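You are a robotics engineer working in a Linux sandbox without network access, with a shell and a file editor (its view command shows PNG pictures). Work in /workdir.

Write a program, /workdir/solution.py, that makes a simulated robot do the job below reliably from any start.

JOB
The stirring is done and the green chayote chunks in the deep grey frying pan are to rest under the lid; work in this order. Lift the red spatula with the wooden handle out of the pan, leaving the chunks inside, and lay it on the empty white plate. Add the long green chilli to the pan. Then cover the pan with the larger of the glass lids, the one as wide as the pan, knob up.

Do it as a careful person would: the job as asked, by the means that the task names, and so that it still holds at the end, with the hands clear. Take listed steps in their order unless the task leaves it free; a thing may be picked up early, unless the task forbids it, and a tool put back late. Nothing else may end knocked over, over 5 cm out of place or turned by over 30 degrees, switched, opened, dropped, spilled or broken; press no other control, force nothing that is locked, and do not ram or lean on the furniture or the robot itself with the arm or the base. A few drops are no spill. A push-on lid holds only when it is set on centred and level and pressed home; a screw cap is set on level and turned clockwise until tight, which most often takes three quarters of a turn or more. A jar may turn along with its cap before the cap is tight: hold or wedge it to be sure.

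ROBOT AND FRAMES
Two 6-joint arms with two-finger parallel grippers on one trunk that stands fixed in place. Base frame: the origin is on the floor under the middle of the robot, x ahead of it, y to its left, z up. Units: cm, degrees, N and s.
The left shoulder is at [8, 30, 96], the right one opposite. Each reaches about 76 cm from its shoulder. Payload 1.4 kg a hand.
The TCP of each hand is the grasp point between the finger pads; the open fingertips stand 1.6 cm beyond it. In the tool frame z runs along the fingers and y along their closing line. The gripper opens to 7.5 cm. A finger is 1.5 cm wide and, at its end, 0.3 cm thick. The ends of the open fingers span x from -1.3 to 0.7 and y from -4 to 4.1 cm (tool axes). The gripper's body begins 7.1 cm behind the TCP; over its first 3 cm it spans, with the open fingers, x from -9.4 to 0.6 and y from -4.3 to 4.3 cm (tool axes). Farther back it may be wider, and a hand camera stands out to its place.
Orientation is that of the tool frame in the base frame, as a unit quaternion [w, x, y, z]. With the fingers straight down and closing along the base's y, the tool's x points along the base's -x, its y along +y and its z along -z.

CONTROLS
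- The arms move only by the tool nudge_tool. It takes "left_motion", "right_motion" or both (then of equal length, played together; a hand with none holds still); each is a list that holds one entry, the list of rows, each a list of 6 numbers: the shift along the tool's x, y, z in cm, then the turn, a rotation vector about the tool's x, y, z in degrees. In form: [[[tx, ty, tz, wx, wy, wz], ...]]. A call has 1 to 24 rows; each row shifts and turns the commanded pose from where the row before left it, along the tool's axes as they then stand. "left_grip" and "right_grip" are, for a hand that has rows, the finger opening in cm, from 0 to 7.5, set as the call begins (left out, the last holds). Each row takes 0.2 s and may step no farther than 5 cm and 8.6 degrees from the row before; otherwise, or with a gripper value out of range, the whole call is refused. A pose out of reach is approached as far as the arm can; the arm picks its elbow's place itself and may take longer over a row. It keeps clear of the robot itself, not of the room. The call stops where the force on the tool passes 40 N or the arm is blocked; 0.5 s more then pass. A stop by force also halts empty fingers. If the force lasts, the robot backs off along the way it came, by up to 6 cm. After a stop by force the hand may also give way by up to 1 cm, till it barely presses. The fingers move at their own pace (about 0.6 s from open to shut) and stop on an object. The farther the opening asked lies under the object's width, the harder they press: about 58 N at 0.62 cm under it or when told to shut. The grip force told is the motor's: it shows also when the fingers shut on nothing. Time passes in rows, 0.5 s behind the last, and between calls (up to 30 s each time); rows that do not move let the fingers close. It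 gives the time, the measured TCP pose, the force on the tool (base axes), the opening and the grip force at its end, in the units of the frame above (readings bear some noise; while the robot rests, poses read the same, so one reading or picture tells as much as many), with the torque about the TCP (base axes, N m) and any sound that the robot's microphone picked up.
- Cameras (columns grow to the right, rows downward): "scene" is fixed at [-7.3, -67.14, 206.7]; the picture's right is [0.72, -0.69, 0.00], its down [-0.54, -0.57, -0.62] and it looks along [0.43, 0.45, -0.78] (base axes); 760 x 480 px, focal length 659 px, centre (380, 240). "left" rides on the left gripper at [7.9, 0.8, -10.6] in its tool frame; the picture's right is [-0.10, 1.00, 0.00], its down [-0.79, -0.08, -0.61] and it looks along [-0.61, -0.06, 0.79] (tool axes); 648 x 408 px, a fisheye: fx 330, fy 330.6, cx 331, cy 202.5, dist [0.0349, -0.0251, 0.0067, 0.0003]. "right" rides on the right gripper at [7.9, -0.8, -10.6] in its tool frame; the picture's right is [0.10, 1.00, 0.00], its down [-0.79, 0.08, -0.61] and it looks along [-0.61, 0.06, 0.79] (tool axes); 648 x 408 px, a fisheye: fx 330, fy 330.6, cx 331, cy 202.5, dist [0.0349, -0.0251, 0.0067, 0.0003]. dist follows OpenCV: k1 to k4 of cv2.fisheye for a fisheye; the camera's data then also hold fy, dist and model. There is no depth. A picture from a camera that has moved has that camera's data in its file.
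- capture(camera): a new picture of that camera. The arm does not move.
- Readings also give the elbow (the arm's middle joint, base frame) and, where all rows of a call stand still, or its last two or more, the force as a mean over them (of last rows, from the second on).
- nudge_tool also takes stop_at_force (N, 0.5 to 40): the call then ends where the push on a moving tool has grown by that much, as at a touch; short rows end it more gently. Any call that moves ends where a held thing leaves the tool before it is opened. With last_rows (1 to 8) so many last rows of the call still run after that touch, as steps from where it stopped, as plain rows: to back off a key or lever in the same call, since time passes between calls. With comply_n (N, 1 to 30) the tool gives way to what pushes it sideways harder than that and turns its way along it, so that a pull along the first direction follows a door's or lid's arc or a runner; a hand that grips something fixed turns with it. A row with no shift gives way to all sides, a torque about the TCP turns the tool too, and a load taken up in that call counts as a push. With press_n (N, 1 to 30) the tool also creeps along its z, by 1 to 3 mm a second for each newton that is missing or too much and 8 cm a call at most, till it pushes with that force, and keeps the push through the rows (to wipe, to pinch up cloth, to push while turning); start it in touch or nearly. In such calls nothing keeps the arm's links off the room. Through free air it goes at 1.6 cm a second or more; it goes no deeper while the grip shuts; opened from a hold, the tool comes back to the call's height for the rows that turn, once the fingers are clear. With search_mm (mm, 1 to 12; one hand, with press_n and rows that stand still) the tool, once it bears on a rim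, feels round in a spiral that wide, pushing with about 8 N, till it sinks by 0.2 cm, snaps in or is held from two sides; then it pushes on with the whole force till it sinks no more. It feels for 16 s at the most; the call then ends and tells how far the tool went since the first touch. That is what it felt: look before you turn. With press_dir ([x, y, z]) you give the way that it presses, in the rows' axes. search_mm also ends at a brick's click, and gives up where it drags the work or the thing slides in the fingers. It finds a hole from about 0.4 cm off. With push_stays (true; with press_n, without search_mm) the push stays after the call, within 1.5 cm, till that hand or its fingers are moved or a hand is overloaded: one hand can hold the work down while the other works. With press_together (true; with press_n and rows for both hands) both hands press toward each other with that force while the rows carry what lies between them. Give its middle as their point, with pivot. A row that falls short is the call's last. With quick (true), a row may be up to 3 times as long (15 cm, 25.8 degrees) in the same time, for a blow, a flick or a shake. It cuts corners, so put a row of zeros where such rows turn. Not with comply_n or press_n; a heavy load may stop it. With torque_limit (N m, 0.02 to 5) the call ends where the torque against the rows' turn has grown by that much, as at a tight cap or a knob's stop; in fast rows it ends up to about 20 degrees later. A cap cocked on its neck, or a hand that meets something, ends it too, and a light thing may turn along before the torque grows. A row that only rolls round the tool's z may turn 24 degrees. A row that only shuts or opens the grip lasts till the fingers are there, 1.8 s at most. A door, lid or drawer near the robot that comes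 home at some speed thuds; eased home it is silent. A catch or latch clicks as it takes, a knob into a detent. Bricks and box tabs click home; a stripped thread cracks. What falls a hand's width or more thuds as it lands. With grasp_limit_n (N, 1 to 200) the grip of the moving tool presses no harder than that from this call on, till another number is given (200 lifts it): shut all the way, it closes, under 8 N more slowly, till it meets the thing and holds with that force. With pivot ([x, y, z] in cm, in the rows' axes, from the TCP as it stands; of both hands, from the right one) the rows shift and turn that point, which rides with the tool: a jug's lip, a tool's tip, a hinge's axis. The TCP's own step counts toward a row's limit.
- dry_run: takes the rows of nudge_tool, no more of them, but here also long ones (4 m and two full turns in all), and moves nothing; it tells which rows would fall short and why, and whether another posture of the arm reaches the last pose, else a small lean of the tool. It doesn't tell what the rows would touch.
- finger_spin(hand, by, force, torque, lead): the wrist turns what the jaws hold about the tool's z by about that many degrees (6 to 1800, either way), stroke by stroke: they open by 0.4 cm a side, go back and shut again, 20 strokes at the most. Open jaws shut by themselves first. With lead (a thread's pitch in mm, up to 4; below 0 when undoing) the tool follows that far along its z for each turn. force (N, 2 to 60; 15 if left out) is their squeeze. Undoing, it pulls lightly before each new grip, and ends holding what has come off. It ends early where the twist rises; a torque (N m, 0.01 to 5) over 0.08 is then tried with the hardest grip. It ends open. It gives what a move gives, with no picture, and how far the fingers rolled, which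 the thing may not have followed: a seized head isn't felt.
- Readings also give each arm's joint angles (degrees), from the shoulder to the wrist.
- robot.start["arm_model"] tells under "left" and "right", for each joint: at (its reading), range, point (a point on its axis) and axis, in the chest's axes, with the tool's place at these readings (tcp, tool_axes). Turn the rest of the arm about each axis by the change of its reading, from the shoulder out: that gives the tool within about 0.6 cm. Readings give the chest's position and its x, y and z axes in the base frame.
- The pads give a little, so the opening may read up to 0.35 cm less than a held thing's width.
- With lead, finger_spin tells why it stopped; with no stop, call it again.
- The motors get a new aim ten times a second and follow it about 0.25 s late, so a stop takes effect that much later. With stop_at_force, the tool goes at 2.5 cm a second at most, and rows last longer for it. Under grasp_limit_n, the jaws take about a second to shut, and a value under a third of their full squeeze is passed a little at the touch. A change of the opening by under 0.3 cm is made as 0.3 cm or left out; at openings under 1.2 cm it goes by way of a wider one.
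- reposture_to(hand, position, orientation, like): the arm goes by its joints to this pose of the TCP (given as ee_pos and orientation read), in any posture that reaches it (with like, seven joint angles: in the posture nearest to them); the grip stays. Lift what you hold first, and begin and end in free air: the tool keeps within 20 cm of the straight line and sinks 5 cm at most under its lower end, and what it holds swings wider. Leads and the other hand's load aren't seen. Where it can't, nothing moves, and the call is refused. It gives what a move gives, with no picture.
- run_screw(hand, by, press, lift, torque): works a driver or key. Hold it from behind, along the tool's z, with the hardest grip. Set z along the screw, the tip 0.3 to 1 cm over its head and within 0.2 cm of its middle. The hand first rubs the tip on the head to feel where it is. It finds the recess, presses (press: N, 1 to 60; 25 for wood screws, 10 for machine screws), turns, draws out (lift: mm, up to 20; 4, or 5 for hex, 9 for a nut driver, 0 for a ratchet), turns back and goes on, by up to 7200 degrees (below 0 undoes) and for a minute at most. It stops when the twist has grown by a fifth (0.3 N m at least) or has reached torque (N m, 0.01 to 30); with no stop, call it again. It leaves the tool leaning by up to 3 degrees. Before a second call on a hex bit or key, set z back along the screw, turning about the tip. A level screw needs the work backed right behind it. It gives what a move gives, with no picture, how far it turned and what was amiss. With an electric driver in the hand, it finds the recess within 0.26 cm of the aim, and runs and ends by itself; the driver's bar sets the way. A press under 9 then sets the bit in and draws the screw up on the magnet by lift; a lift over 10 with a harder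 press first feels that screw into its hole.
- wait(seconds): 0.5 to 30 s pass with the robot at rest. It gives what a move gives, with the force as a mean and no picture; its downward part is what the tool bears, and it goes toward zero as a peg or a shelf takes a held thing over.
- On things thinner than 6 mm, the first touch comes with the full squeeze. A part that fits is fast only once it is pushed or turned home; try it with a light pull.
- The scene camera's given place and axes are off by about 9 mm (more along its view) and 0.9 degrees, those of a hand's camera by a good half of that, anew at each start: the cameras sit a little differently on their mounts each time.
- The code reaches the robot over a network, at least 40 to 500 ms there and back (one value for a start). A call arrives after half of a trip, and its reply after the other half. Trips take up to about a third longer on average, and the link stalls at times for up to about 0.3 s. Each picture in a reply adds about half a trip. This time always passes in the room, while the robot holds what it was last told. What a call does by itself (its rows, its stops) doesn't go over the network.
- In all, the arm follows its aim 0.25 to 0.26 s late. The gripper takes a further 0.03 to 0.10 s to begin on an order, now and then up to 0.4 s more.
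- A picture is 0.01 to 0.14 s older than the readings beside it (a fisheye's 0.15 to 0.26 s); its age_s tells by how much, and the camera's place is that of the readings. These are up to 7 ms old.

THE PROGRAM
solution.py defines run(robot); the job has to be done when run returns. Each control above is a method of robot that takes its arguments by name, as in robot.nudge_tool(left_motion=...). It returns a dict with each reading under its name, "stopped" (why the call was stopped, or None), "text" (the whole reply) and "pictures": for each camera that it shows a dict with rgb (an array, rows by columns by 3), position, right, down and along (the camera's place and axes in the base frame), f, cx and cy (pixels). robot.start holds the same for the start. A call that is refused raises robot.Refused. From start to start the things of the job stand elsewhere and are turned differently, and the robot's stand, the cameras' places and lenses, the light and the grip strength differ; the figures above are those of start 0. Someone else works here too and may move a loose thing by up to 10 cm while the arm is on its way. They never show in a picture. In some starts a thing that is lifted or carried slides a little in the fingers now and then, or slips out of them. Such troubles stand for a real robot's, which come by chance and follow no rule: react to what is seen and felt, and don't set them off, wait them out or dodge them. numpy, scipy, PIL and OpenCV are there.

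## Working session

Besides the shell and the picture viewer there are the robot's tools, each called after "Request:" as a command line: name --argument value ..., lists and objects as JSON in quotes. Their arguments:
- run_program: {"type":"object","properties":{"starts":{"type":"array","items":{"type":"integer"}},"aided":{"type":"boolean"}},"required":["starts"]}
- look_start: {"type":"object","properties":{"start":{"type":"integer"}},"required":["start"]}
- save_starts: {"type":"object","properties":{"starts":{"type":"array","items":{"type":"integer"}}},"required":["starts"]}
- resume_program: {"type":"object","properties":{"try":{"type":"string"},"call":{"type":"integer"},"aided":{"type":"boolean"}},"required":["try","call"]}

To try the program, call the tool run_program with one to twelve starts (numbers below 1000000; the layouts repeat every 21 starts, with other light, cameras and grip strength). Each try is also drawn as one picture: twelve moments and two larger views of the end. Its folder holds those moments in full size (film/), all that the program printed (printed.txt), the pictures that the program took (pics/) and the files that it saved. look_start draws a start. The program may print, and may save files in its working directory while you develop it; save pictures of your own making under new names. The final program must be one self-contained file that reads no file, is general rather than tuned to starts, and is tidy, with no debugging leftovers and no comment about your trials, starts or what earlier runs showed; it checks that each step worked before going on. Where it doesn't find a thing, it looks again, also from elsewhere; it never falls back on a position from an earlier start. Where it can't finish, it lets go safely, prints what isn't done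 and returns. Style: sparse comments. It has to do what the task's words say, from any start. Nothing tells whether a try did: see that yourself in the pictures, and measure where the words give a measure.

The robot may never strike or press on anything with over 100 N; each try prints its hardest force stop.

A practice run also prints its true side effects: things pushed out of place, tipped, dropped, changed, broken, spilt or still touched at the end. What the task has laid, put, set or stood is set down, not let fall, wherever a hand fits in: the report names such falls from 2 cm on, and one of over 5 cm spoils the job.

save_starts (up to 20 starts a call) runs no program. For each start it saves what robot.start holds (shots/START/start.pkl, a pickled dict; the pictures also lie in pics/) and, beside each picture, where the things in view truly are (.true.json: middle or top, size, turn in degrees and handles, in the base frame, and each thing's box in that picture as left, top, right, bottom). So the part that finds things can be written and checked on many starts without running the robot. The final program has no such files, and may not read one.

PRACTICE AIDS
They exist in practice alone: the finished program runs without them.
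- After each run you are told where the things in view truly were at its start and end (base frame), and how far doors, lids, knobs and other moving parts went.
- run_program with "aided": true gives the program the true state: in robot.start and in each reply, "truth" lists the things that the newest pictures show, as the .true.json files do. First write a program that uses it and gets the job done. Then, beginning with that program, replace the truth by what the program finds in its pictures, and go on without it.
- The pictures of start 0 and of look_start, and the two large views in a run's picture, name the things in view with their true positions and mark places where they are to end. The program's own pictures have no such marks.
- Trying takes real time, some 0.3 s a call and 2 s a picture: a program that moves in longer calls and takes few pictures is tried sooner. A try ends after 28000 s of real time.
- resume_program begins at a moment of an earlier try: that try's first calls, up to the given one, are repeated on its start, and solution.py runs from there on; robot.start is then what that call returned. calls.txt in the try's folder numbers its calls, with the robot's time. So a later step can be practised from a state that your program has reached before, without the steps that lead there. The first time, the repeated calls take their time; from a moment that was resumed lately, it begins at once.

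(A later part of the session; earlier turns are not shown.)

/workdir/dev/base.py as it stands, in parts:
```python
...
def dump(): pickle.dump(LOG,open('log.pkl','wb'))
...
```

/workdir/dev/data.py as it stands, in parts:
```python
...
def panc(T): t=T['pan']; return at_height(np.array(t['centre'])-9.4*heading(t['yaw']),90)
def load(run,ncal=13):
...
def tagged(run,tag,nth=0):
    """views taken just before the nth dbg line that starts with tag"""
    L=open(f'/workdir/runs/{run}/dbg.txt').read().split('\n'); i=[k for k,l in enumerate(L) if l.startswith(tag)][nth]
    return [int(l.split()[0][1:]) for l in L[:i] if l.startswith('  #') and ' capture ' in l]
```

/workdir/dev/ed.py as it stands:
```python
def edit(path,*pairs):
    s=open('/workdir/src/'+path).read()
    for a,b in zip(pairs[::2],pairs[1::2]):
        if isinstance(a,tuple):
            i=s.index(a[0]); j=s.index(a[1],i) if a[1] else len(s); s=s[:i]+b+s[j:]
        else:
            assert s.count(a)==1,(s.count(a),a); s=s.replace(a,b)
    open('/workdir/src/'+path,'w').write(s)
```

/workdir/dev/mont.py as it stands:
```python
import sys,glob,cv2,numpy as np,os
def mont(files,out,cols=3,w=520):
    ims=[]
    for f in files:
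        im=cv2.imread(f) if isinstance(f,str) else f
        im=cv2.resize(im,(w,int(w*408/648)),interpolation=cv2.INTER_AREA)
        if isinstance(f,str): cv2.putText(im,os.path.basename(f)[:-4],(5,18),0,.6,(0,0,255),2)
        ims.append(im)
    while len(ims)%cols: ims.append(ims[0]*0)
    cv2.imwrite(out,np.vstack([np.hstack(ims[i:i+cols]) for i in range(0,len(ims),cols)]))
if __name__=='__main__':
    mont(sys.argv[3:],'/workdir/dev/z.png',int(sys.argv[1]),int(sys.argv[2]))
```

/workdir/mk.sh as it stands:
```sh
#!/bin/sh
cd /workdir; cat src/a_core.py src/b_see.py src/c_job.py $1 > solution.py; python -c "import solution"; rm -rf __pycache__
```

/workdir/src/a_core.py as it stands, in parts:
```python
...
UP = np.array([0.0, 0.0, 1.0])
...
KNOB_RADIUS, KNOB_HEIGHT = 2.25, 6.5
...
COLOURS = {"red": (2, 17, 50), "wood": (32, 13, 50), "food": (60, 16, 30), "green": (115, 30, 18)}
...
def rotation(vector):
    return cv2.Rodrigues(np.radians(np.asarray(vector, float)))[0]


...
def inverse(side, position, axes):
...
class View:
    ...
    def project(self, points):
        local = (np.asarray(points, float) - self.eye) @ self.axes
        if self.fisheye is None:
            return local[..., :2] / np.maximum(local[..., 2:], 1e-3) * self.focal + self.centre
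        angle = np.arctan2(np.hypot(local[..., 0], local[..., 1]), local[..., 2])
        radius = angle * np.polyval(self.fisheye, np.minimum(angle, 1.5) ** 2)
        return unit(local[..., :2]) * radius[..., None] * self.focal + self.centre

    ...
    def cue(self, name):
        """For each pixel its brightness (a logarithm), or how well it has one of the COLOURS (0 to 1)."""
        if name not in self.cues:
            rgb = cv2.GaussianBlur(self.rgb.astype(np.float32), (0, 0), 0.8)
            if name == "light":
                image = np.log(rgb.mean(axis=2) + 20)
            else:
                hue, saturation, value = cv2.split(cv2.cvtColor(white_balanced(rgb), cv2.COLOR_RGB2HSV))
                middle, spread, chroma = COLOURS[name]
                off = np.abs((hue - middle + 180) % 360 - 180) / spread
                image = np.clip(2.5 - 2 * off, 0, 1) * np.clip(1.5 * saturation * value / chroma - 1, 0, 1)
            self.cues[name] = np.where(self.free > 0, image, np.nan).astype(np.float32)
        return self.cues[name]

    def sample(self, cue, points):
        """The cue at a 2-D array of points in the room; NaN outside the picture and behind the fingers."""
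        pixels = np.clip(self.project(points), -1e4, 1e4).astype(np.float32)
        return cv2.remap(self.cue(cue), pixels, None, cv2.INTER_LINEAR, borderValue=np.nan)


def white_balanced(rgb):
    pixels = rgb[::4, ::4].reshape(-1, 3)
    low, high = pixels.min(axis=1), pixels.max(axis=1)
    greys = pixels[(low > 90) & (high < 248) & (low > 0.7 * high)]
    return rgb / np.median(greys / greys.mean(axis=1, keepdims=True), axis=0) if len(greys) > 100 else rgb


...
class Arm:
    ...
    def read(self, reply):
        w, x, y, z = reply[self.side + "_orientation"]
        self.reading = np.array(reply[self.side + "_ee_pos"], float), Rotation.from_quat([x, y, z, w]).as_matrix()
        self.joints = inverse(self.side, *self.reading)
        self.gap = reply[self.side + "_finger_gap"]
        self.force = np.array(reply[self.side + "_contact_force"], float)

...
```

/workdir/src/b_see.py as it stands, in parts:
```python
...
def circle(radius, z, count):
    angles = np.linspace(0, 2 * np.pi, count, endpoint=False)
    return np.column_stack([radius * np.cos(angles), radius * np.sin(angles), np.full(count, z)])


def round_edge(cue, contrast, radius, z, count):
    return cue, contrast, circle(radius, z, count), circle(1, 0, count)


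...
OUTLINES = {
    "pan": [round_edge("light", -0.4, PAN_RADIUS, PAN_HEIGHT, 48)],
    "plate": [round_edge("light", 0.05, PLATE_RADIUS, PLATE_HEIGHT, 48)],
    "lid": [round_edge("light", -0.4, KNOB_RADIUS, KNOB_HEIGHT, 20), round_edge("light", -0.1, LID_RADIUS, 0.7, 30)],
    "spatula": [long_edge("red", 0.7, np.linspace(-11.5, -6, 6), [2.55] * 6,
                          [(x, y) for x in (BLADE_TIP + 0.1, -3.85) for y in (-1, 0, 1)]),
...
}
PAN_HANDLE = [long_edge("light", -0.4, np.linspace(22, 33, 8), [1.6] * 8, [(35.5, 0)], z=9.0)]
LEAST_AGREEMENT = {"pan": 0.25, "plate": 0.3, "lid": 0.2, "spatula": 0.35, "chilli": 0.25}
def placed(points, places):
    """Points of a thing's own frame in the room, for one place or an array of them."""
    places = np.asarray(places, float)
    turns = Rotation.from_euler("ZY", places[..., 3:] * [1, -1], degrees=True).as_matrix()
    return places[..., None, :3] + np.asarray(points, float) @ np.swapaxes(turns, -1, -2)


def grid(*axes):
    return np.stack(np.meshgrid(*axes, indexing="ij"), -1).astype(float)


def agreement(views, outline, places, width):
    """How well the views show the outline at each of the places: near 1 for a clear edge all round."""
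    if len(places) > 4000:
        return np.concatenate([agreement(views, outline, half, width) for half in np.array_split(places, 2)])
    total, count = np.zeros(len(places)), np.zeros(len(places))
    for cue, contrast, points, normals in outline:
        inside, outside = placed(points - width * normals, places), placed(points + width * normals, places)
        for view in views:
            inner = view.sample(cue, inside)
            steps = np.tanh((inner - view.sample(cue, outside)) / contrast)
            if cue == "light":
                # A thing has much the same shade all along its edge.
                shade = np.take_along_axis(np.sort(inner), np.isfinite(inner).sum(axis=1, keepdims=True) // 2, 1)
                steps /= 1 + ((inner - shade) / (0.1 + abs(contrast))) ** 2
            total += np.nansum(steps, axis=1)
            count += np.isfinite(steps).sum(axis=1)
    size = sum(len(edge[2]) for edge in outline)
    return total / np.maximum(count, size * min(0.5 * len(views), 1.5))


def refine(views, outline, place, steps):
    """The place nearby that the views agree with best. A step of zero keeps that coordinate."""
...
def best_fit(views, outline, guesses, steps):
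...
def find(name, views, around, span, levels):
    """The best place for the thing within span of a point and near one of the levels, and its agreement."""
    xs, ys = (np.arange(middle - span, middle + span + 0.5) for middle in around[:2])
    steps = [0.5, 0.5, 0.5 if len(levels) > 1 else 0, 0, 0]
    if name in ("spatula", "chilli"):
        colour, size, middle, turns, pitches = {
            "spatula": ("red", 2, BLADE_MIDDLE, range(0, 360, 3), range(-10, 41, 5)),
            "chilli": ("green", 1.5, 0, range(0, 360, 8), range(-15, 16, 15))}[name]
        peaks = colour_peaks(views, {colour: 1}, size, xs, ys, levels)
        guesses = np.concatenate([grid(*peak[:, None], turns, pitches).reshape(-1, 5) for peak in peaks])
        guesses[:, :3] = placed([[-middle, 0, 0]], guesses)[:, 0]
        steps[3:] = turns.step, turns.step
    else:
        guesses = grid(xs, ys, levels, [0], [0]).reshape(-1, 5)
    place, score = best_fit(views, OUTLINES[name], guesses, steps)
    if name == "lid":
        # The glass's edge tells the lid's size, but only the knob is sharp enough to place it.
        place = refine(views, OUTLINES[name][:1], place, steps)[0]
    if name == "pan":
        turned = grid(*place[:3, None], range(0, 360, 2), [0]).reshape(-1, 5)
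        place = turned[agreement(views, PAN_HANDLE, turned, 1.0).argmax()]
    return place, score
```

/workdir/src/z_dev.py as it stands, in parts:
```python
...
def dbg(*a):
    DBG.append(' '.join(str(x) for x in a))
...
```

```bash
cd /workdir && cat > dev/fric.py <<'EOF'
import sys; sys.path.insert(0,'/workdir/dev')
from data import *
def seq(logs,side):
    r=logs[0][2]; w,x,y,z=r[side+'_orientation']; p=np.array(r[side+'_ee_pos']); A=Rotation.from_quat([x,y,z,w]).as_matrix(); out=[]
    for n,(name,kw,r) in enumerate(logs):
        if name!='nudge_tool' or side+'_motion' not in kw: continue
        path=[]
        for row in kw[side+'_motion'][0]:
            p=p+A@row[:3]; A=A@rotation(row[3:]); path.append(inverse(side,p,A))
        w,x,y,z=r[side+'_orientation']; pm=np.array(r[side+'_ee_pos']); Am=Rotation.from_quat([x,y,z,w]).as_matrix()
        out.append(dict(n=n,path=np.array(path),q=inverse(side,pm,Am),gap=r[side+'_finger_gap'],F=np.array(r[side+'_contact_force']),p=pm))
        if r['stopped']: p,A=pm,Am
    return out
if __name__=='__main__':
    a=pickle.load(open('/workdir/runs/010_start0/log.pkl','rb'))[:142]; b=pickle.load(open('/workdir/runs/011_start0/log.pkl','rb'))[1:]
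    o=seq(a+b,'left'); pickle.dump(o,open('/workdir/dev/fr.pkl','wb'))
    for u,v in zip(o,o[1:]):
        if 141<v['n']<205: print(v['n']-141,len(v['path']),'dq',(v['q']-u['q'])[:4],'daim',(v['path'][-1]-u['path'][-1])[:4],'sag',(v['q']-v['path'][-1])[:4],v['gap'],v['p'][2])
EOF
python dev/fric.py
```

```text
2 10 dq [ -4.59  46.73 -10.29 -30.97] daim [ -4.39  47.63 -11.06 -31.48] sag [ 0.13 -0.76  0.23  0.61] 7.5 103.44
3 3 dq [ -0.01  -1.84  13.67 -11.48] daim [  0.04  -3.2   14.1  -11.03] sag [ 0.09  0.6  -0.2   0.17] 7.5 98.49
4 4 dq [ 0.02  1.39  2.25 -4.83] daim [ 0.06  2.62  2.63 -5.6 ] sag [ 0.05 -0.62 -0.58  0.93] 7.5 96.9
5 2 dq [ 0.02  0.56  0.07 -0.4 ] daim [ 0.07  0.46  0.3  -0.39] sag [-0.   -0.53 -0.8   0.93] 7.5 96.48
6 1 dq [ 0.04 -0.02  0.51 -0.35] daim [ 0.06  0.12  0.25 -0.15] sag [-0.03 -0.67 -0.54  0.74] 7.5 96.24
7 7 dq [ 0.01 -0.01  0.15 -0.18] daim [0. 0. 0. 0.] sag [-0.02 -0.68 -0.4   0.55] 4.52 96.19
8 8 dq [-0.12 -0.17 -0.05 -0.17] daim [-0.34 -2.3  -2.16 -3.47] sag [0.2  1.45 1.72 3.86] 4.52 96.39
9 11 dq [  0.06   3.38 -29.4   27.37] daim [  0.18   3.34 -30.07  27.  ] sag [0.08 1.48 2.38 4.23] 4.52 106.77
10 18 dq [ 37.84  11.59 -17.55   5.95] daim [ 37.87  12.05 -19.02   6.82] sag [0.05 1.03 3.85 3.36] 4.52 106.43
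11 1 dq [-0.11  1.27 -3.24  1.75] daim [ 0.03  0.79 -2.15  0.96] sag [-0.1   1.51  2.77  4.16] 4.52 106.89
12 1 dq [-0.18 -0.19  1.03 -0.95] daim [-0.45 -1.22  3.08 -2.14] sag [0.17 2.54 0.71 5.34] 4.52 106.64
13 3 dq [-0.   -1.69  8.3  -5.2 ] daim [-0.13 -2.77  8.34 -5.79] sag [0.3  3.61 0.66 5.93] 4.52 104.18
14 2 dq [-0.17 -2.49  4.94 -3.85] daim [-0.12 -1.98  4.23 -3.31] sag [0.25 3.11 1.37 5.38] 4.52 104.09
15 2 dq [-0.01 -1.06  2.16 -1.83] daim [-0.02 -0.85  2.77 -2.13] sag [0.26 2.9  0.76 5.68] 4.52 104.04
16 8 dq [-0.01 -0.98  2.33 -1.76] daim [0.05 2.41 2.45 4.89] sag [ 0.2  -0.49  0.64 -0.97] 4.52 103.8
17 5 dq [ 0.1   0.11 -0.19  0.07] daim [0. 0. 0. 0.] sag [ 0.3  -0.39  0.45 -0.9 ] 6.72 103.81
18 1 dq [ 0.08  0.65 -1.4   1.74] daim [ 0.48  0.86 -0.99  0.76] sag [-0.1  -0.6   0.04  0.08] 6.72 103.77
19 1 dq [ 0.15  0.53 -0.62  0.36] daim [ 0.22  0.35 -0.28 -0.17] sag [-0.16 -0.42 -0.29  0.61] 6.72 103.62
20 1 dq [ 0.07  0.12 -0.13 -0.26] daim [ 0.13  0.04  0.07 -0.38] sag [-0.22 -0.34 -0.5   0.73] 6.72 103.65
21 7 dq [-0.01  0.07 -0.17  0.15] daim [0. 0. 0. 0.] sag [-0.23 -0.26 -0.67  0.89] 4.5 103.66
22 7 dq [-0.23 -0.46  0.65 -0.69] daim [-0.42 -2.56 -1.02 -3.61] sag [-0.04  1.84  1.    3.81] 4.5 103.79
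23 5 dq [ -0.06   4.8  -15.2   11.62] daim [  0.17   4.68 -16.    11.08] sag [-0.27  1.97  1.8   4.34] 4.5 106.52
24 1 dq [ 0.22  0.64 -1.53  0.88] daim [ 0.27  0.46 -1.39  0.35] sag [-0.31  2.15  1.67  4.87] 4.5 106.69
25 1 dq [ 0.07  0.19 -0.15 -0.49] daim [ 0.12  0.12 -0.56 -0.13] sag [-0.37  2.22  2.08  4.52] 4.5 106.71
26 1 dq [-0.18 -1.69  5.41 -2.23] daim [-0.3  -3.53  6.63 -3.41] sag [-0.25  4.05  0.86  5.7 ] 4.5 105.43
27 1 dq [ 0.06 -1.66  1.41 -1.34] daim [-0.04 -1.28  0.92 -0.83] sag [-0.16  3.67  1.35  5.19] 4.5 106.28
28 3 dq [-0.08 -3.13  8.22 -5.48] daim [-0.08 -2.22  6.82 -4.85] sag [-0.16  2.77  2.75  4.57] 4.5 105.07
29 2 dq [ 0.01 -0.02  1.54 -1.75] daim [-0.03 -0.49  2.61 -2.14] sag [-0.12  3.24  1.67  4.95] 4.5 104.49
30 3 dq [ 0.03 -1.27  2.86 -2.59] daim [-0.03 -0.75  3.   -2.12] sag [-0.06  2.72  1.53  4.49] 4.5 104.33
31 8 dq [-0.12 -0.4   1.31 -0.93] daim [-0.27  2.28  3.11  3.76] sag [ 0.08  0.05 -0.27 -0.21] 4.5 104.04
32 5 dq [ 0.04 -0.14  0.23 -0.22] daim [0. 0. 0. 0.] sag [ 0.12 -0.09 -0.04 -0.43] 6.7 104.06
33 2 dq [ 0.06  1.25 -2.83  2.9 ] daim [ 0.37  1.68 -2.86  2.48] sag [-0.18 -0.52 -0.   -0.02] 6.7 104.16
34 1 dq [ 0.15 -0.06  0.14 -0.14] daim [ 0.2   0.41 -0.44  0.06] sag [-0.24 -0.98  0.58 -0.21] 6.7 104.15
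35 1 dq [ 0.07  0.73 -0.35  0.03] daim [ 0.11  0.44 -0.52  0.14] sag [-0.28 -0.69  0.75 -0.31] 6.7 103.73
36 1 dq [ 0.17  0.3  -1.04  0.57] daim [ 0.07  0.   -0.32  0.12] sag [-0.18 -0.39  0.03  0.14] 6.7 104.0
37 7 dq [-0.08 -0.    0.04 -0.25] daim [0. 0. 0. 0.] sag [-0.26 -0.4   0.07 -0.12] 4.48 104.03
38 7 dq [-0.15 -0.59  0.89 -0.96] daim [-0.45 -2.67 -0.32 -4.63] sag [0.04 1.69 1.28 3.56] 4.48 104.18
39 5 dq [  0.01   4.08 -14.41  11.76] daim [  0.05   4.51 -15.89  11.44] sag [0.   1.26 2.75 3.87] 4.48 107.07
40 18 dq [-37.56  -9.14  11.96  -3.15] daim [-37.69  -8.75  11.53  -3.46] sag [0.14 0.86 3.18 4.18] 4.48 108.2
41 7 dq [ -0.07  -2.49  27.97 -24.89] daim [ -0.14  -4.53  30.07 -25.75] sag [0.21 2.91 1.08 5.04] 4.48 97.67
42 2 dq [-0.21 -0.76  2.78 -2.19] daim [ 0.   -1.26  2.59 -1.9 ] sag [0.   3.41 1.27 4.75] 4.48 96.96
43 2 dq [-0.03 -0.94  2.09 -1.92] daim [ 0.12 -0.69  2.14 -1.92] sag [-0.15  3.16  1.23  4.75] 4.48 96.77
44 2 dq [ 0.14 -0.42  1.67 -2.09] daim [ 0.14 -0.02  1.6  -1.59] sag [-0.15  2.76  1.29  4.25] 4.48 96.47
45 8 dq [-0.14  0.06  0.4   0.36] daim [-0.49  2.79  1.69  3.97] sag [0.21 0.04 0.   0.63] 4.48 96.09
46 5 dq [ 0.07 -0.    0.03 -0.03] daim [0. 0. 0. 0.] sag [0.27 0.03 0.03 0.6 ] 6.68 96.08
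47 1 dq [ 0.08 -0.09  0.16 -0.19] daim [ 0.19 -0.47  0.83 -0.02] sag [ 0.16  0.41 -0.64  0.43] 6.68 96.09
48 1 dq [-0.    0.01  0.37  0.  ] daim [ 0.09 -0.24  0.3   0.03] sag [ 0.07  0.66 -0.57  0.41] 6.68 95.85
49 1 dq [ 0.05 -0.02  0.01  0.01] daim [ 0.09 -0.25  0.08  0.02] sag [ 0.02  0.89 -0.64  0.39] 6.68 95.86
50 1 dq [-0.04 -0.47  0.43 -0.29] daim [ 0.06 -0.23  0.07  0.02] sag [-0.08  0.65 -0.29  0.08] 6.68 96.03
51 7 dq [-0.02 -0.01  0.06 -0.05] daim [0. 0. 0. 0.] sag [-0.1   0.64 -0.23  0.03] 4.48 96.01
52 6 dq [-0.11 -0.02 -0.1  -0.13] daim [-0.42 -0.96 -2.   -3.97] sag [0.21 1.58 1.66 3.87] 4.48 96.12
53 11 dq [  0.01   3.03 -29.23  27.14] daim [  0.28   3.   -29.84  26.95] sag [-0.07  1.62  2.28  4.06] 4.48 106.74
54 18 dq [ 37.9   13.66 -21.98   8.59] daim [ 37.92  12.87 -20.29   7.33] sag [-0.08  2.42  0.59  5.33] 4.48 106.76
55 1 dq [ 0.28 -1.9   6.89 -3.89] daim [ 0.33 -3.1   6.14 -3.56] sag [-0.14  3.61  1.34  5.  ] 4.48 105.1
56 2 dq [ 0.15 -1.12  0.36 -0.41] daim [ 0.06 -0.86 -0.27 -0.05] sag [-0.04  3.35  1.97  4.64] 4.48 105.93
57 1 dq [-0.01 -0.5   0.05 -0.07] daim [-0.03 -0.2  -0.46  0.18] sag [-0.02  3.05  2.49  4.38] 4.48 106.35
58 3 dq [-0.06 -1.12  4.73 -3.38] daim [-0.04 -1.82  6.25 -4.59] sag [-0.04  3.74  0.96  5.59] 4.48 105.13
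59 3 dq [ 0.08 -1.99  5.03 -4.13] daim [-0.   -1.25  4.04 -3.08] sag [0.04 3.01 1.95 4.54] 4.48 104.58
60 3 dq [-0.19 -1.09  2.4  -2.29] daim [-0.05 -0.38  2.44 -1.7 ] sag [-0.1   2.3   1.91  3.94] 4.48 104.49
61 8 dq [-0.34 -0.19  1.18 -0.43] daim [-0.31  1.85  3.49  3.21] sag [-0.13  0.26 -0.41  0.3 ] 4.48 104.0
62 5 dq [-0.09  0.01  0.06 -0.  ] daim [0. 0. 0. 0.] sag [-0.22  0.27 -0.35  0.3 ] 6.68 103.96
63 2 dq [ 0.57  0.69 -1.84  1.42] daim [ 0.45  1.75 -2.94  2.4 ] sag [-0.1  -0.79  0.74 -0.68] 6.68 104.22
```

```bash
cd /workdir && for r in 009_start0 009_start3 009_start20 010_start0 010_start3 010_start20; do echo $r; grep -n -B8 "^FIND lid lll" runs/$r/dbg.txt | grep -E "capture|FIND" | cut -c1-130 | tr '\n' ' ' | sed 's/[0-9]*-  //g; s/capture//g'; echo; done; cat > dev/k.py <<'EOF'
import sys; sys.path.insert(0,'/workdir/dev')
from data import *
ims=[]
for run in ('009_start0','009_start3','010_start20','010_start3'):
    V,arms=load(run,14)
    for nth in (0,1):
        ns=tagged(run,'FIND lid lll ',nth)[-3:]
        for v in V:
            if v.n in ns:
                k=np.array(v.T['lid']['handles'][0]); c=v.project(k).astype(int)
                im=cv2.getRectSubPix(v.rgb[...,::-1].copy(),(110,110),tuple(map(float,c))); ims.append(cv2.resize(im,(220,220),interpolation=cv2.INTER_CUBIC))
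mont(ims,'/workdir/dev/z.png',6,220)
EOF
python dev/k.py
```

```text
009_start0
#42  right  #45  right  #48  right  37-FIND pan lllllllrrrrrrr [53.38  7.12 89.75 36.    0.  ] score 0.4 err [ 0.38  0.12 -0.25  1.    0.  ] 38-FIND plate lllllllrrrrrrr [ 52.94 -36.12  89.75   0.     0.  ] score 0.5 err [ 0.34 -0.52 -0.25  0.    0.  ] 39:FIND lid lllllllrrrrrrr [54.31 40.12 89.75  0.    0.  ] score 0.31 err [ 0.31  0.12 -0.25  0.    0.  ] #144  left  #147  left  #150  left  158:FIND lid lll [54.25 40.12 89.81  0.    0.  ] score 0.47 err [ 0.25  0.12 -0.19  0.    0.  ] #174  left  #177  left  #180  left  196:FIND lid lll [54.19  7.   96.81  0.    0.  ] score 0.33 err [ 0.49  0.   -1.19  0.    0.  ] 
009_start3
#42  right  #45  right  #48  right  37-FIND pan lllllllrrrrrrr [58.25 -2.88 90.31 36.    0.  ] score 0.43 err [0.25 0.12 0.31 1.   0.  ] 38-FIND plate lllllllrrrrrrr [ 57.38 -40.5   90.31   0.     0.  ] score 0.44 err [ 0.28 -0.3   0.31  0.    0.  ] 39:FIND lid lllllllrrrrrrr [58.88 29.56 90.31  0.    0.  ] score 0.3 err [-0.12 -0.44  0.31  0.    0.  ] #138  left  #141  left  #144  left  151:FIND lid lll [59.25 30.12 89.75  0.    0.  ] score 0.49 err [ 0.25  0.12 -0.25  0.    0.  ] #175  left  #178  left  #181  left  198:FIND lid lll [58.88 -3.43 93.25  0.    0.  ] score 0.55 err [ 0.98 -0.63 -4.66  0.    0.  ] #184  left  #187  left  #190  left  206:FIND lid lll [58.5  -3.24 95.31  0.    0.  ] score 0.44 err [ 0.6  -0.44 -2.59  0.    0.  ] #203  left  #206  left  #209  left  228:FIND lid lll [58.25 -2.86 94.32  0.    0.  ] score 0.47 err [ 0.35 -0.06 -3.58  0.    0.  ] #213  left  #216  left  #219  left  241:FIND lid lll [58.69 -2.98 93.75  0.    0.  ] score 0.42 err [ 0.79 -0.18 -4.16  0.    0.  ] #223  left  #226  left  #229  left  254:FIND lid lll [58.56 -2.92 93.94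  0.    0.  ] score 0.41 err [ 0.66 -0.12 -3.97  0.    0.  ] 
009_start20
#42  right  #45  right  #48  right  37-FIND pan lllllllrrrrrrr [58.25  7.07 90.06 34.    0.  ] score 0.46 err [ 0.25  0.06  0.06 -1.    0.  ] 38-FIND plate lllllllrrrrrrr [ 58.94 -29.5   90.06   0.     0.  ] score 0.48 err [ 0.04 -0.2   0.06  0.    0.  ] 39:FIND lid lllllllrrrrrrr [59.5  39.94 90.06  0.    0.  ] score 0.28 err [ 0.5  -0.06  0.06  0.    0.  ] #141  left  #144  left  #147  left  154:FIND lid lll [59.5  40.06 89.69  0.    0.  ] score 0.41 err [ 0.5   0.06 -0.31  0.    0.  ] #169  left  #172  left  #175  left  194:FIND lid lll [57.68  7.26 98.05  0.    0.  ] score 0.36 err [ 0.38 -0.04  0.05  0.    0.  ] #199  left  #202  left  #205  left  232:FIND lid lll [58.12  6.99 97.81  0.    0.  ] score 0.39 err [ 0.42 -0.01 -0.19  0.    0.  ] 
010_start0
#42  right  #45  right  #48  right  37-FIND pan lllllllrrrrrrr [53.31  7.12 89.88 36.    0.  ] score 0.4 err [ 0.32  0.12 -0.12  1.    0.  ] 38-FIND plate lllllllrrrrrrr [ 52.88 -36.12  89.88   0.     0.  ] score 0.53 err [ 0.28 -0.52 -0.12  0.    0.  ] 39:FIND lid lllllllrrrrrrr [54.38 40.19 89.88  0.    0.  ] score 0.29 err [ 0.38  0.19 -0.12  0.    0.  ] #144  left  #147  left  #150  left  159:FIND lid lll [54.25 40.12 90.06  0.    0.  ] score 0.45 err [0.25 0.12 0.06 0.   0.  ] #176  left  #179  left  #182  left  199:FIND lid lll [54.19  7.07 97.12  0.    0.  ] score 0.32 err [ 0.39 -0.03 -0.78  0.    0.  ] 
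010_start3
#42  right  #45  right  #48  right  37-FIND pan lllllllrrrrrrr [58.25 -2.87 90.25 36.    0.  ] score 0.43 err [0.25 0.12 0.25 1.   0.  ] 38-FIND plate lllllllrrrrrrr [ 57.38 -40.49  90.25   0.     0.  ] score 0.44 err [ 0.27 -0.29  0.25  0.    0.  ] 39:FIND lid lllllllrrrrrrr [59.   29.69 90.25  0.    0.  ] score 0.28 err [-0.   -0.31  0.25  0.    0.  ] #238  left  #241  left  #244  left  257:FIND lid lll [59.31 30.18 89.88  0.    0.  ] score 0.48 err [ 0.31  0.18 -0.12  0.    0.  ] #273  left  #276  left  #279  left  301:FIND lid lll [58.81 -2.86 94.12  0.    0.  ] score 0.35 err [ 0.81  0.14 -3.38  0.    0.  ] 
010_start20
#42  right  #45  right  #48  right  37-FIND pan lllllllrrrrrrr [58.25  7.19 90.12 34.    0.  ] score 0.45 err [ 0.25  0.18  0.12 -1.    0.  ] 38-FIND plate lllllllrrrrrrr [ 58.94 -29.44  90.12   0.     0.  ] score 0.48 err [ 0.04 -0.14  0.12  0.    0.  ] 39:FIND lid lllllllrrrrrrr [59.56 40.19 90.12  0.    0.  ] score 0.26 err [0.56 0.19 0.12 0.   0.  ] #143  left  #146  left  #149  left  156:FIND lid lll [59.5  40.19 89.94  0.    0.  ] score 0.44 err [ 0.5   0.19 -0.06  0.    0.  ] #175  left  #178  left  #181  left  196:FIND lid lll [58.56  7.07 94.31  0.    0.  ] score 0.37 err [ 0.36  0.17 -3.19  0.    0.  ] 
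```

View /workdir/dev/z.png

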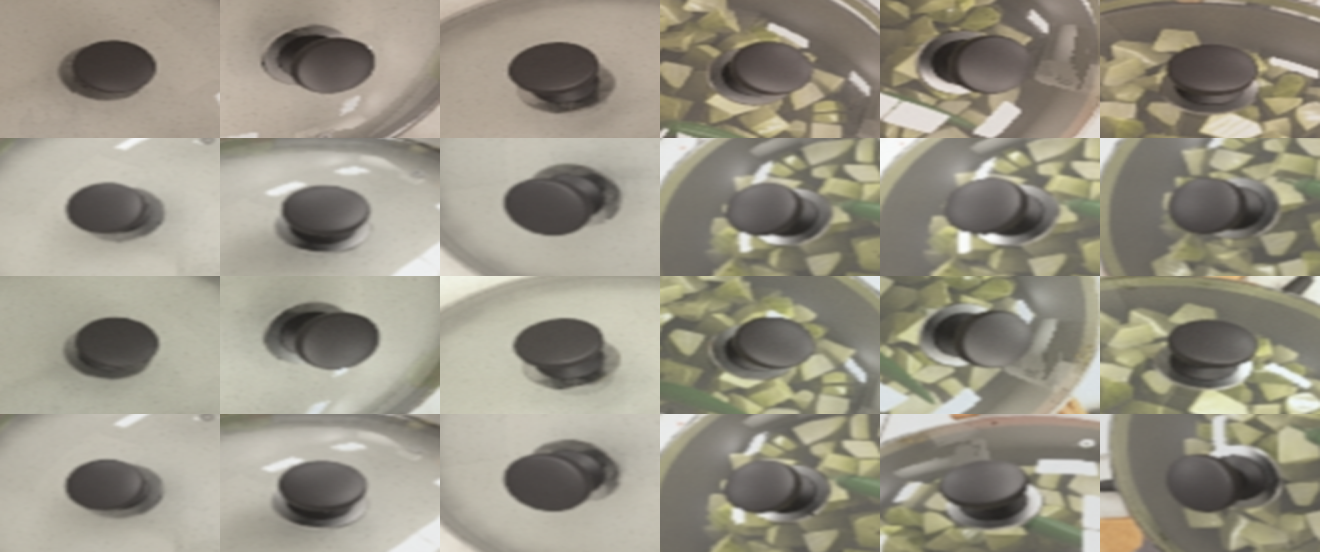

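```bash
cd /workdir && cat > dev/k2.py <<'EOF'
import sys; sys.path.insert(0,'/workdir/dev')
from data import *
sets=[]
for run in ('009_start0','009_start3','009_start20','010_start0','010_start20','010_start3'):
    V,arms=load(run,14)
    N=sum(l.startswith('FIND lid lll ') for l in open(f'/workdir/runs/{run}/dbg.txt'))
    for nth in range(min(N,3)):
        ns=tagged(run,'FIND lid lll ',nth)[-3:]; W=[v for v in V if v.n in ns]
        sets.append((run,nth,W,np.array(W[-1].T['lid']['handles'][0])-6.6*UP,W[-1].T['lid']['tilt']))
def lab(v):
    if not hasattr(v,'lab'):
        rgb=cv2.GaussianBlur(v.rgb.astype(np.float32),(0,0),.7); v.lab=np.log(rgb+20)
    return v.lab
def samp(v,P):
    return cv2.remap(lab(v),v.project(P).astype(np.float32),None,cv2.INTER_LINEAR)
def score(W,C,R,H,w,c,pen):
    ring=lambda r:C[:,None]+circle(r,H,32)
    s=0
    for v in W:
        a,b,o=samp(v,ring(R-3*w)),samp(v,ring(R-w)),samp(v,ring(R+w))
        s=s+(np.tanh(np.linalg.norm(b-o,axis=-1)/c)-pen*np.tanh(np.linalg.norm(a-b,axis=-1)/c)).mean(1)
    return s/len(W)
for R,H,w,c,pen in ((2.25,6.8,.2,.3,1),(2.25,6.8,.15,.25,1),(2.25,6.8,.3,.4,1)):
  print(R,H,w,c,pen)
  for run,nth,W,t,tilt in sets:
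    C=t+grid(np.arange(-1.5,1.6,.15),np.arange(-1.5,1.6,.15),np.arange(-5,2.1,.25)).reshape(-1,3)
    s=score(W,C,R,H,w,c,pen); i=s.argmax(); far=np.linalg.norm(C-C[i],axis=1)>1.5
    print(run,nth,tilt,C[i]-t,round(s[i],2),round(s[far].max(),2),round(np.median(s),2))
EOF
python dev/k2.py
```

```text
2.25 6.8 0.2 0.3 1
009_start0 0 0 [ 0.3   0.15 -0.25] 0.58 0.28 -0.02
009_start0 1 3 [ 0.45 -0.   -0.25] 0.5 0.29 0.01
009_start3 0 0 [ 0.45  0.15 -0.5 ] 0.57 0.25 -0.02
009_start3 1 2 [ 0.75 -0.3  -0.5 ] 0.49 0.41 -0.0
009_start3 2 2 [ 0.45 -0.15  0.  ] 0.44 0.31 -0.0
009_start20 0 0 [ 0.6   0.15 -0.5 ] 0.6 0.28 -0.03
009_start20 1 4 [ 0.6  -0.15  0.  ] 0.4 0.24 0.01
009_start20 2 3 [ 0.6  -0.15 -0.25] 0.42 0.23 0.01
010_start0 0 0 [ 0.3   0.15 -0.25] 0.59 0.28 -0.03
010_start0 1 4 [ 0.45 -0.15 -0.25] 0.5 0.28 0.01
010_start20 0 0 [ 0.6   0.15 -0.5 ] 0.62 0.28 -0.03
010_start20 1 0 [ 0.6  -0.15 -0.25] 0.54 0.24 0.01
010_start3 0 0 [ 0.45  0.15 -0.5 ] 0.6 0.29 -0.02
010_start3 1 0 [ 0.6 -0.   0. ] 0.48 0.26 0.0
2.25 6.8 0.15 0.25 1
009_start0 0 0 [ 0.3   0.15 -0.25] 0.5 0.24 -0.02
009_start0 1 3 [ 0.6 -0.  -0.5] 0.44 0.21 0.01
009_start3 0 0 [ 0.45  0.15 -0.5 ] 0.45 0.23 -0.02
009_start3 1 2 [ 0.6  -0.3  -0.25] 0.38 0.37 -0.0
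009_start3 2 2 [ 0.75 -0.3  -0.5 ] 0.39 0.24 -0.0
009_start20 0 0 [ 0.6   0.15 -0.5 ] 0.49 0.25 -0.02
009_start20 1 4 [ 0.45 -0.    0.  ] 0.26 0.2 0.0
009_start20 2 3 [ 0.3 -0.   0. ] 0.37 0.22 0.01
010_start0 0 0 [ 0.3   0.15 -0.25] 0.51 0.23 -0.02
010_start0 1 4 [ 0.45 -0.3  -0.25] 0.42 0.22 0.0
010_start20 0 0 [ 0.6  0.3 -0.5] 0.46 0.26 -0.02
010_start20 1 0 [ 0.45 -0.    0.  ] 0.37 0.22 0.0
010_start3 0 0 [ 0.3   0.15 -0.5 ] 0.47 0.27 -0.02
010_start3 1 0 [ 0.6 -0.   0. ] 0.37 0.25 0.0
2.25 6.8 0.3 0.4 1
009_start0 0 0 [ 0.3   0.   -0.25] 0.68 0.34 -0.03
009_start0 1 3 [ 0.45 -0.   -0.25] 0.5 0.3 0.01
009_start3 0 0 [ 0.3   0.15 -0.25] 0.64 0.34 -0.03
009_start3 1 2 [ 0.45 -0.15  0.  ] 0.51 0.46 0.0
009_start3 2 2 [ 0.3  -0.15  0.  ] 0.5 0.4 -0.0
009_start20 0 0 [ 0.6  0.  -0.5] 0.69 0.36 -0.04
009_start20 1 4 [ 0.45 -0.15  0.  ] 0.47 0.24 0.01
009_start20 2 3 [ 0.45 -0.15  0.  ] 0.51 0.34 0.01
010_start0 0 0 [ 0.3   0.   -0.25] 0.67 0.34 -0.03
010_start0 1 4 [ 0.45 -0.15 -0.25] 0.51 0.27 0.01
010_start20 0 0 [ 0.6   0.15 -0.5 ] 0.7 0.3 -0.04
010_start20 1 0 [ 0.3  -0.    0.25] 0.54 0.3 0.01
010_start3 0 0 [ 0.45  0.3  -0.5 ] 0.65 0.35 -0.03
010_start3 1 0 [ 0.45 -0.    0.25] 0.49 0.24 0.01
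```

```bash
cd /workdir && for r in 009_start0 009_start3 009_start20 010_start0 010_start3 010_start20; do echo == $r; grep "^FIND pan" runs/$r/dbg.txt | cut -c1-120; awk '/> move_lid/{c++} c==1' runs/$r/dbg.txt | awk '/> lower/{d=1} {if(d) n++; if(n<3) print}' | grep -E "FIND lid|CHOOSE|REACH|CARRY|lid \[" | cut -c1-150 | sed 's/ sag.*//; s/F \[[^]]*\]//' | awk 'NR<=3{print} {a[NR]=$0} END{for(i=NR-2;i<=NR;i++)print a[i]}'; done
```

```text
== 009_start0
FIND pan lllllllrrrrrrr [53.38  7.12 89.75 36.    0.  ] score 0.4 err [ 0.38  0.12 -0.25  1.    0.  ]
FIND pan r [52.56  7.24 89.75 34.    0.  ] score 0.26 err [-0.43  0.24 -0.25 -1.    0.  ]
FIND pan rrr [53.81  6.93 89.75 36.    0.  ] score 0.38 err [ 0.82 -0.07 -0.25  1.    0.  ]
FIND pan l [54.    5.62 89.75 38.    0.  ] score 0.28 err [ 1.01 -1.39 -0.25  3.    0.  ]
FIND lid lll [54.25 40.12 89.81  0.    0.  ] score 0.47 err [ 0.25  0.12 -0.19  0.    0.  ]
CHOOSE lid [54.06 40.08 95.96] ylr [12. 40.  0.] [-12.  22.  89.  29.  90.   1.]
REACH_FOR lid [54.09 40.04 96.19] [ 0.03 -0.03  0.23]
  #162 t292.8 l18 [53.53, 7.1, 107.17]  g 4.5 58  | lid [53.5, 7.1, 104.1] y-128 t1 z100.2
CARRY [-0.02  0.18 -0.02]
  #165 t295.7 l4 [53.85, 6.88, 104.85]  g 4.5 57  | lid [53.9, 6.9, 101.8] y-127 t2 z97.5
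== 009_start3
FIND pan lllllllrrrrrrr [58.25 -2.88 90.31 36.    0.  ] score 0.43 err [0.25 0.12 0.31 1.   0.  ]
FIND pan r [58.69 -2.75 90.31 36.    0.  ] score 0.32 err [0.69 0.24 0.31 1.   0.  ]
FIND pan rrr [58.31 -2.87 90.31 36.    0.  ] score 0.49 err [0.32 0.12 0.31 1.   0.  ]
FIND pan l [ 60.19  -5.37  90.31 312.     0.  ] score 0.37 err [  2.19  -2.38   0.31 -83.     0.  ]
FIND pan s [60.25  2.81 90.31 28.    0.  ] score 0.27 err [ 2.26  5.81  0.31 -7.    0.  ]
FIND pan r [58.13 -2.75 90.31 38.    0.  ] score 0.36 err [0.13 0.25 0.31 3.   0.  ]
FIND lid lll [59.25 30.12 89.75  0.    0.  ] score 0.49 err [ 0.25  0.12 -0.25  0.    0.  ]
CHOOSE lid [59.22 30.12 95.86] ylr [ 0. 56.  0.] [  0.  22. 100.   3.  90.  -2.]
REACH_FOR lid [59.04 30.1  95.91] [-0.18 -0.02  0.05]
CARRY [-0.03  0.06  0.35]
  #159 wait   | lid [57.7, -2.7, 104.7] y-122 t1 z100.6
  #165 t320.9 l4 [58.47, -3.03, 104.79]  g 4.45 55  | lid [57.8, -2.8, 101.7] y-122 t1 z97.5
== 009_start20
FIND pan lllllllrrrrrrr [58.25  7.07 90.06 34.    0.  ] score 0.46 err [ 0.25  0.06  0.06 -1.    0.  ]
FIND pan r [58.06  6.51 90.06 36.    0.  ] score 0.35 err [ 0.07 -0.5   0.06  1.    0.  ]
FIND pan rrr [58.5   7.12 90.06 34.    0.  ] score 0.46 err [ 0.5   0.12  0.06 -1.    0.  ]
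FIND pan l [ 58.62   6.25  90.06 336.     0.  ] score 0.23 err [  0.62  -0.76   0.06 -59.     0.  ]
FIND pan s [58.25  6.81 90.06 34.    0.  ] score 0.31 err [ 0.25 -0.2   0.06 -1.    0.  ]
FIND pan l [59.19  6.18 90.06 38.    0.  ] score 0.35 err [ 1.19 -0.82  0.06  3.    0.  ]
FIND lid lll [59.5  40.06 89.69  0.    0.  ] score 0.41 err [ 0.5   0.06 -0.31  0.    0.  ]
CHOOSE lid [59.4  40.04 95.81] ylr [11. 48.  0.] [-10.  29.  84.  20.  91.   1.]
REACH_FOR lid [59.39 40.04 95.96] [-0.01 -0.    0.14]
  #159 t331.0 l18 [58.17, 7.19, 107.1]  g 4.42 50  | lid [57.0, 7.5, 104.2] y-123 t3 z99.5
CARRY [-0.1  -0.15  0.12]
  #163 t335.7 l4 [59.95, 6.48, 110.58]  g 0.0 35 stopped in row 4 (left hand): the held thing left the tool; the commanded pose is now the me
== 010_start0
FIND pan lllllllrrrrrrr [53.31  7.12 89.88 36.    0.  ] score 0.4 err [ 0.32  0.12 -0.12  1.    0.  ]
FIND pan rsl [53.25  6.94 89.88 36.    0.  ] score 0.19 err [ 0.25 -0.07 -0.12  1.    0.  ]
FIND pan rrr [53.81  6.99 89.88 36.    0.  ] score 0.38 err [ 0.82 -0.01 -0.12  1.    0.  ]
FIND lid lll [54.25 40.12 90.06  0.    0.  ] score 0.45 err [0.25 0.12 0.06 0.   0.  ]
CHOOSE lid [53.83 40.04 95.96] ylr [12. 38.  0.] [-12.  23.  87.  32.  90.   1.]
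REACH_FOR lid [53.83 39.99 95.95] [-0.   -0.05 -0.  ]
  #163 t288.9 l18 [53.34, 7.38, 106.99]  g 4.49 58  | lid [53.4, 7.4, 104.2] y-127 t1 z100.4
CARRY [-0.05  0.29 -0.01]
  #166 t291.7 l4 [53.68, 7.09, 104.63]  g 4.49 58  | chilli [49.5, 3.9, 94.2] y86 t44 z92.8 | lid [53.9, 7.1, 101.8] y-127 t1 z97.6
== 010_start3
FIND pan lllllllrrrrrrr [58.25 -2.87 90.25 36.    0.  ] score 0.43 err [0.25 0.12 0.25 1.   0.  ]
FIND pan rrr [58.31 -2.93 90.25 36.    0.  ] score 0.47 err [0.32 0.06 0.25 1.   0.  ]
FIND lid lll [59.31 30.18 89.88  0.    0.  ] score 0.48 err [ 0.31  0.18 -0.12  0.    0.  ]
CHOOSE lid [58.42 30.18 95.58] ylr [ 0. 54.  0.] [  0.  21. 100.   5.  90.  -2.]
REACH_FOR lid [58.36 30.16 95.37] [-0.06 -0.02 -0.21]
  #259 t512.1 l1 [57.56, -2.41, 106.85]  g 4.43 55  | lid [58.2, -2.9, 104.6] y-122 t4 z99.9
CARRY [ 0.02  0.06 -0.13]
  #263 t516.2 l4 [57.76, -2.57, 104.17]  g 4.43 56  | lid [58.4, -3.1, 101.9] y-122 t3 z97.3
== 010_start20
FIND pan lllllllrrrrrrr [58.25  7.19 90.12 34.    0.  ] score 0.45 err [ 0.25  0.18  0.12 -1.    0.  ]
FIND pan rrr [58.44  7.01 90.12 34.    0.  ] score 0.39 err [0.33 0.06 0.12 0.   0.  ]
FIND lid lll [59.5  40.19 89.94  0.    0.  ] score 0.44 err [ 0.5   0.19 -0.06  0.    0.  ]
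CHOOSE lid [58.85 40.07 95.75] ylr [11. 46. -0.] [-10.  29.  83.  23.  91.   1.]
REACH_FOR lid [58.68 39.99 95.65] [-0.17 -0.07 -0.1 ]
  #162 t345.5 l18 [57.6, 7.49, 106.7]  g 4.5 52  | lid [58.1, 7.0, 104.4] y-124 t1 z100.3
CARRY [-0.14  0.04 -0.04]
  #165 t349.1 l4 [57.83, 7.47, 104.23]  g 4.5 52  | lid [58.4, 7.0, 101.9] y-124 t1 z97.9
```

```bash
cd /workdir && cat > dev/k3.py <<'EOF'
import sys; sys.path.insert(0,'/workdir/dev')
from data import *
V,arms=load('010_start0',14)
ns=tagged('010_start0','FIND pan rrr',0)[-3:]+[165]
ims=[]
for v in V:
    if v.n in ns:
        im=v.rgb[...,::-1].copy()
        for p in v.project(panc(v.T)+circle(14.5,7.8,24)): cv2.circle(im,tuple(p.round().astype(int)),1,(0,0,255),-1)
        ims.append(im)
mont(ims,'/workdir/dev/z.png',2,648)
EOF
python dev/k3.py
```

```text
(no output)
```

View /workdir/dev/z.png

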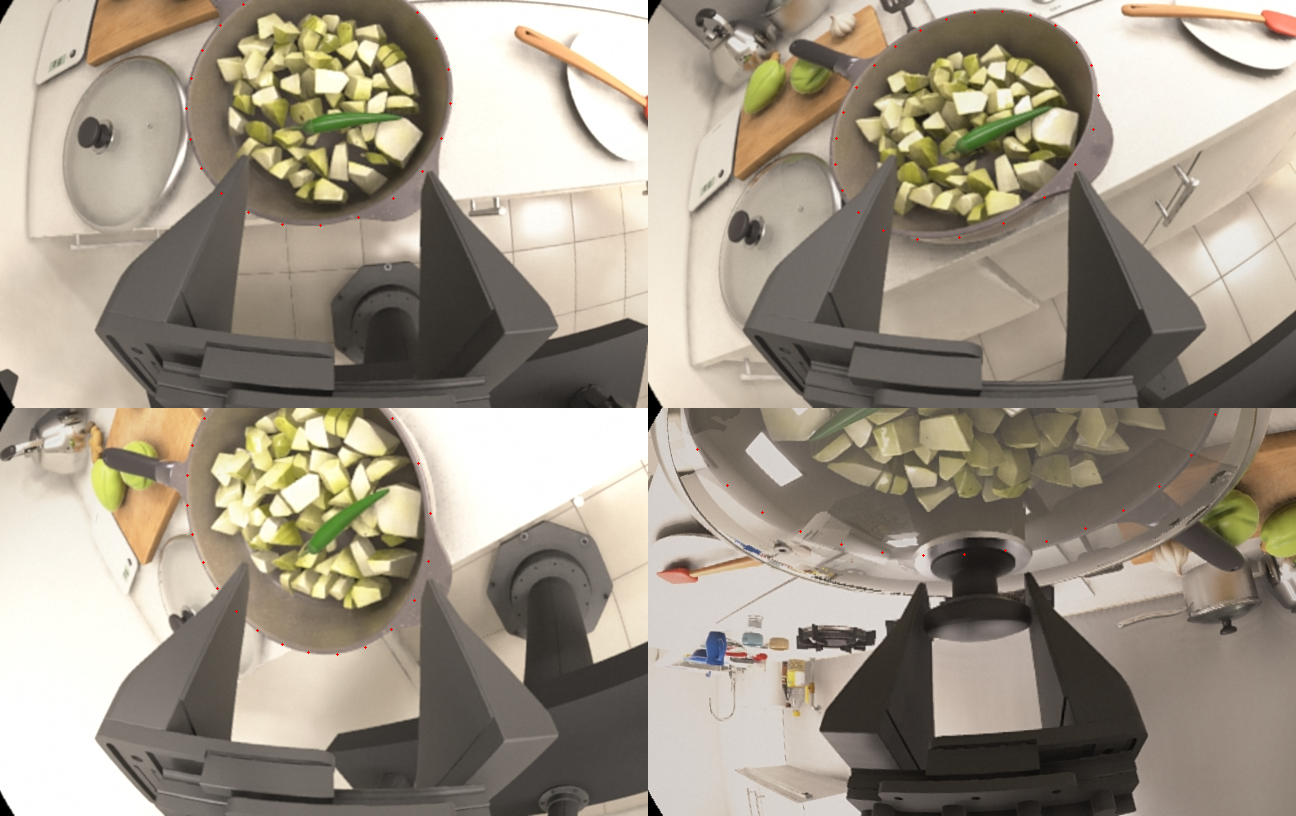

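```bash
cd /workdir && cat > dev/e1.py <<'EOF'
import sys; sys.path.insert(0,'/workdir/dev')
from ed import edit
edit('a_core.py',
('''        """For each pixel its brightness''','''    def sample('''),
'''        """For each pixel its light or tint (logarithms), or how well it has one of the COLOURS (0 to 1)."""
        if name not in self.cues:
            rgb = cv2.GaussianBlur(self.rgb.astype(np.float32), (0, 0), 0.8)
            if name == "light":
                image = np.log(rgb.mean(axis=2) + 20)
            elif name == "tint":
                image = np.log(rgb + 20)
            else:
                hue, saturation, value = cv2.split(cv2.cvtColor(white_balanced(rgb), cv2.COLOR_RGB2HSV))
                middle, spread, chroma = COLOURS[name]
                off = np.abs((hue - middle + 180) % 360 - 180) / spread
                image = np.clip(2.5 - 2 * off, 0, 1) * np.clip(1.5 * saturation * value / chroma - 1, 0, 1)
            image[self.free == 0] = np.nan
            self.cues[name] = image.astype(np.float32)
        return self.cues[name]

''',
'borderValue=np.nan)','borderValue=[np.nan] * 3)')
edit('b_see.py',
'PAN_HANDLE = [','KNOB = [round_edge("tint", 0.35, KNOB_RADIUS, KNOB_HEIGHT, 32)]\nPAN_HANDLE = [',
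('''        inside, outside = placed(''','''            if cue == "light":'''),
'''        inside, outside = placed(points - width * normals, places), placed(points + width * normals, places)
        for view in views:
            inner, outer = view.sample(cue, inside), view.sample(cue, outside)
            if cue == "tint":
                # Any change of colour counts, if the thing itself is plain.
                changes = np.linalg.norm([outer - inner, view.sample(cue, 2 * inside - outside) - inner], axis=-1)
                steps = np.subtract(*np.tanh(changes / contrast))
            else:
                steps = np.tanh((inner - outer) / contrast)
''',
('''        place = refine(views, OUTLINES[name][:1]''','''    if name == "pan":'''),
'''        nearby = place + grid(*[np.arange(-2, 2.1, 0.5)] * 2, range(-1, 6), [0], [0]).reshape(-1, 5)
        place = best_fit(views, KNOB, nearby, steps)[0]
''')
EOF
python dev/e1.py; cat > dev/k4.py <<'EOF'
import sys; sys.path.insert(0,'/workdir/dev')
from data import *
for run in ('009_start0','009_start3','009_start20','010_start0','010_start20','010_start3'):
    V,arms=load(run,14); L=open(f'/workdir/runs/{run}/dbg.txt').read().split('\n')
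    N=sum(l.startswith('FIND lid lll ') for l in L)
    for nth in range(min(N,3)):
        ns=tagged(run,'FIND lid lll ',nth)[-3:]; W=[v for v in V if v.n in ns]; t=np.array(W[-1].T['lid']['handles'][0])-6.6*UP
        p,s=find('lid',W,t+[3,4,0],25,90+np.arange(9)); print(run,nth,p[:3]-t,round(s,2))
EOF
python dev/k4.py; grep -h -B2 -E "^STILL_THERE" runs/010_start*/dbg.txt | grep -E "capture|STILL" | cut -c1-60 | paste - - | head -40
```

```text
009_start0 0 [0.25 0.12 0.06] 0.44
009_start0 1 [ 0.44 -0.06  0.  ] 0.35
009_start3 0 [ 0.5   0.19 -0.25] 0.48
009_start3 1 [ 0.62 -0.24  0.05] 0.54
009_start3 2 [ 0.68 -0.24 -0.02] 0.46
009_start20 0 [ 0.56  0.12 -0.25] 0.44
009_start20 1 [ 0.69 -0.12  0.25] 0.4
009_start20 2 [ 0.68 -0.12  0.16] 0.41
010_start0 0 [0.25 0.12 0.06] 0.45
010_start0 1 [ 0.44 -0.24  0.04] 0.31
010_start20 0 [ 0.5   0.19 -0.06] 0.44
010_start20 1 [ 0.44 -0.06  0.25] 0.37
010_start3 0 [ 0.38  0.19 -0.25] 0.48
010_start3 1 [ 0.63 -0.06  0.31] 0.36
  #72 capture right 	STILL_THERE spatula True [-0.38 -0.06] 0.89
  #83 capture right 	STILL_THERE plate True [-0.25  0.38] 0.45
  #110 capture right 	STILL_THERE chilli True [0.19 0.12] 0.85
  #120 capture right 	STILL_THERE pan False [-0.75 -0.19] 0.24
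  #121 capture scene 	STILL_THERE pan False [-0.19 -0.07] 0.18
  #124 capture left 	STILL_THERE pan False [ 0.31 -0.12] 0.12
  #154 capture left 	STILL_THERE lid True [0.56 0.31] 0.56
  #165 capture left 	STILL_THERE pan True [ 0.19 -1.18] 0.28
  #72 capture right 	STILL_THERE spatula True [0.   0.94] 0.89
  #82 capture right 	STILL_THERE plate True [0.31 0.  ] 0.79
  #113 capture right 	STILL_THERE chilli True [0.   0.12] 0.89
  #123 capture right 	STILL_THERE pan True [0.12 0.38] 0.32
  #153 capture left 	STILL_THERE lid True [-0.25 -0.06] 0.42
  #164 capture left 	STILL_THERE pan True [ 0.62 -0.93] 0.4
  #72 capture right 	STILL_THERE spatula True [0.   0.82] 0.89
  #116 capture right 	STILL_THERE spatula False [-0.12  1.25] 0.89
  #128 capture right 	STILL_THERE spatula False [0.   1.69] 0.89
  #140 capture right 	STILL_THERE spatula False [-0.06  1.62] 0.89
  #173 capture right 	STILL_THERE spatula True [-0.06  0.75] 0.89
  #184 capture right 	STILL_THERE plate True [ 0.   -0.38] 0.52
  #211 capture right 	STILL_THERE chilli True [0.31 0.12] 0.89
  #219 capture right 	STILL_THERE pan True [0.62 0.06] 0.28
  #247 capture left 	STILL_THERE lid True [ 0.06 -0.18] 0.43
  #261 capture left 	STILL_THERE pan False [ 1.25 -2.57] 0.33
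  #262 capture scene 	STILL_THERE pan True [-0.06  0.12] 0.25
```

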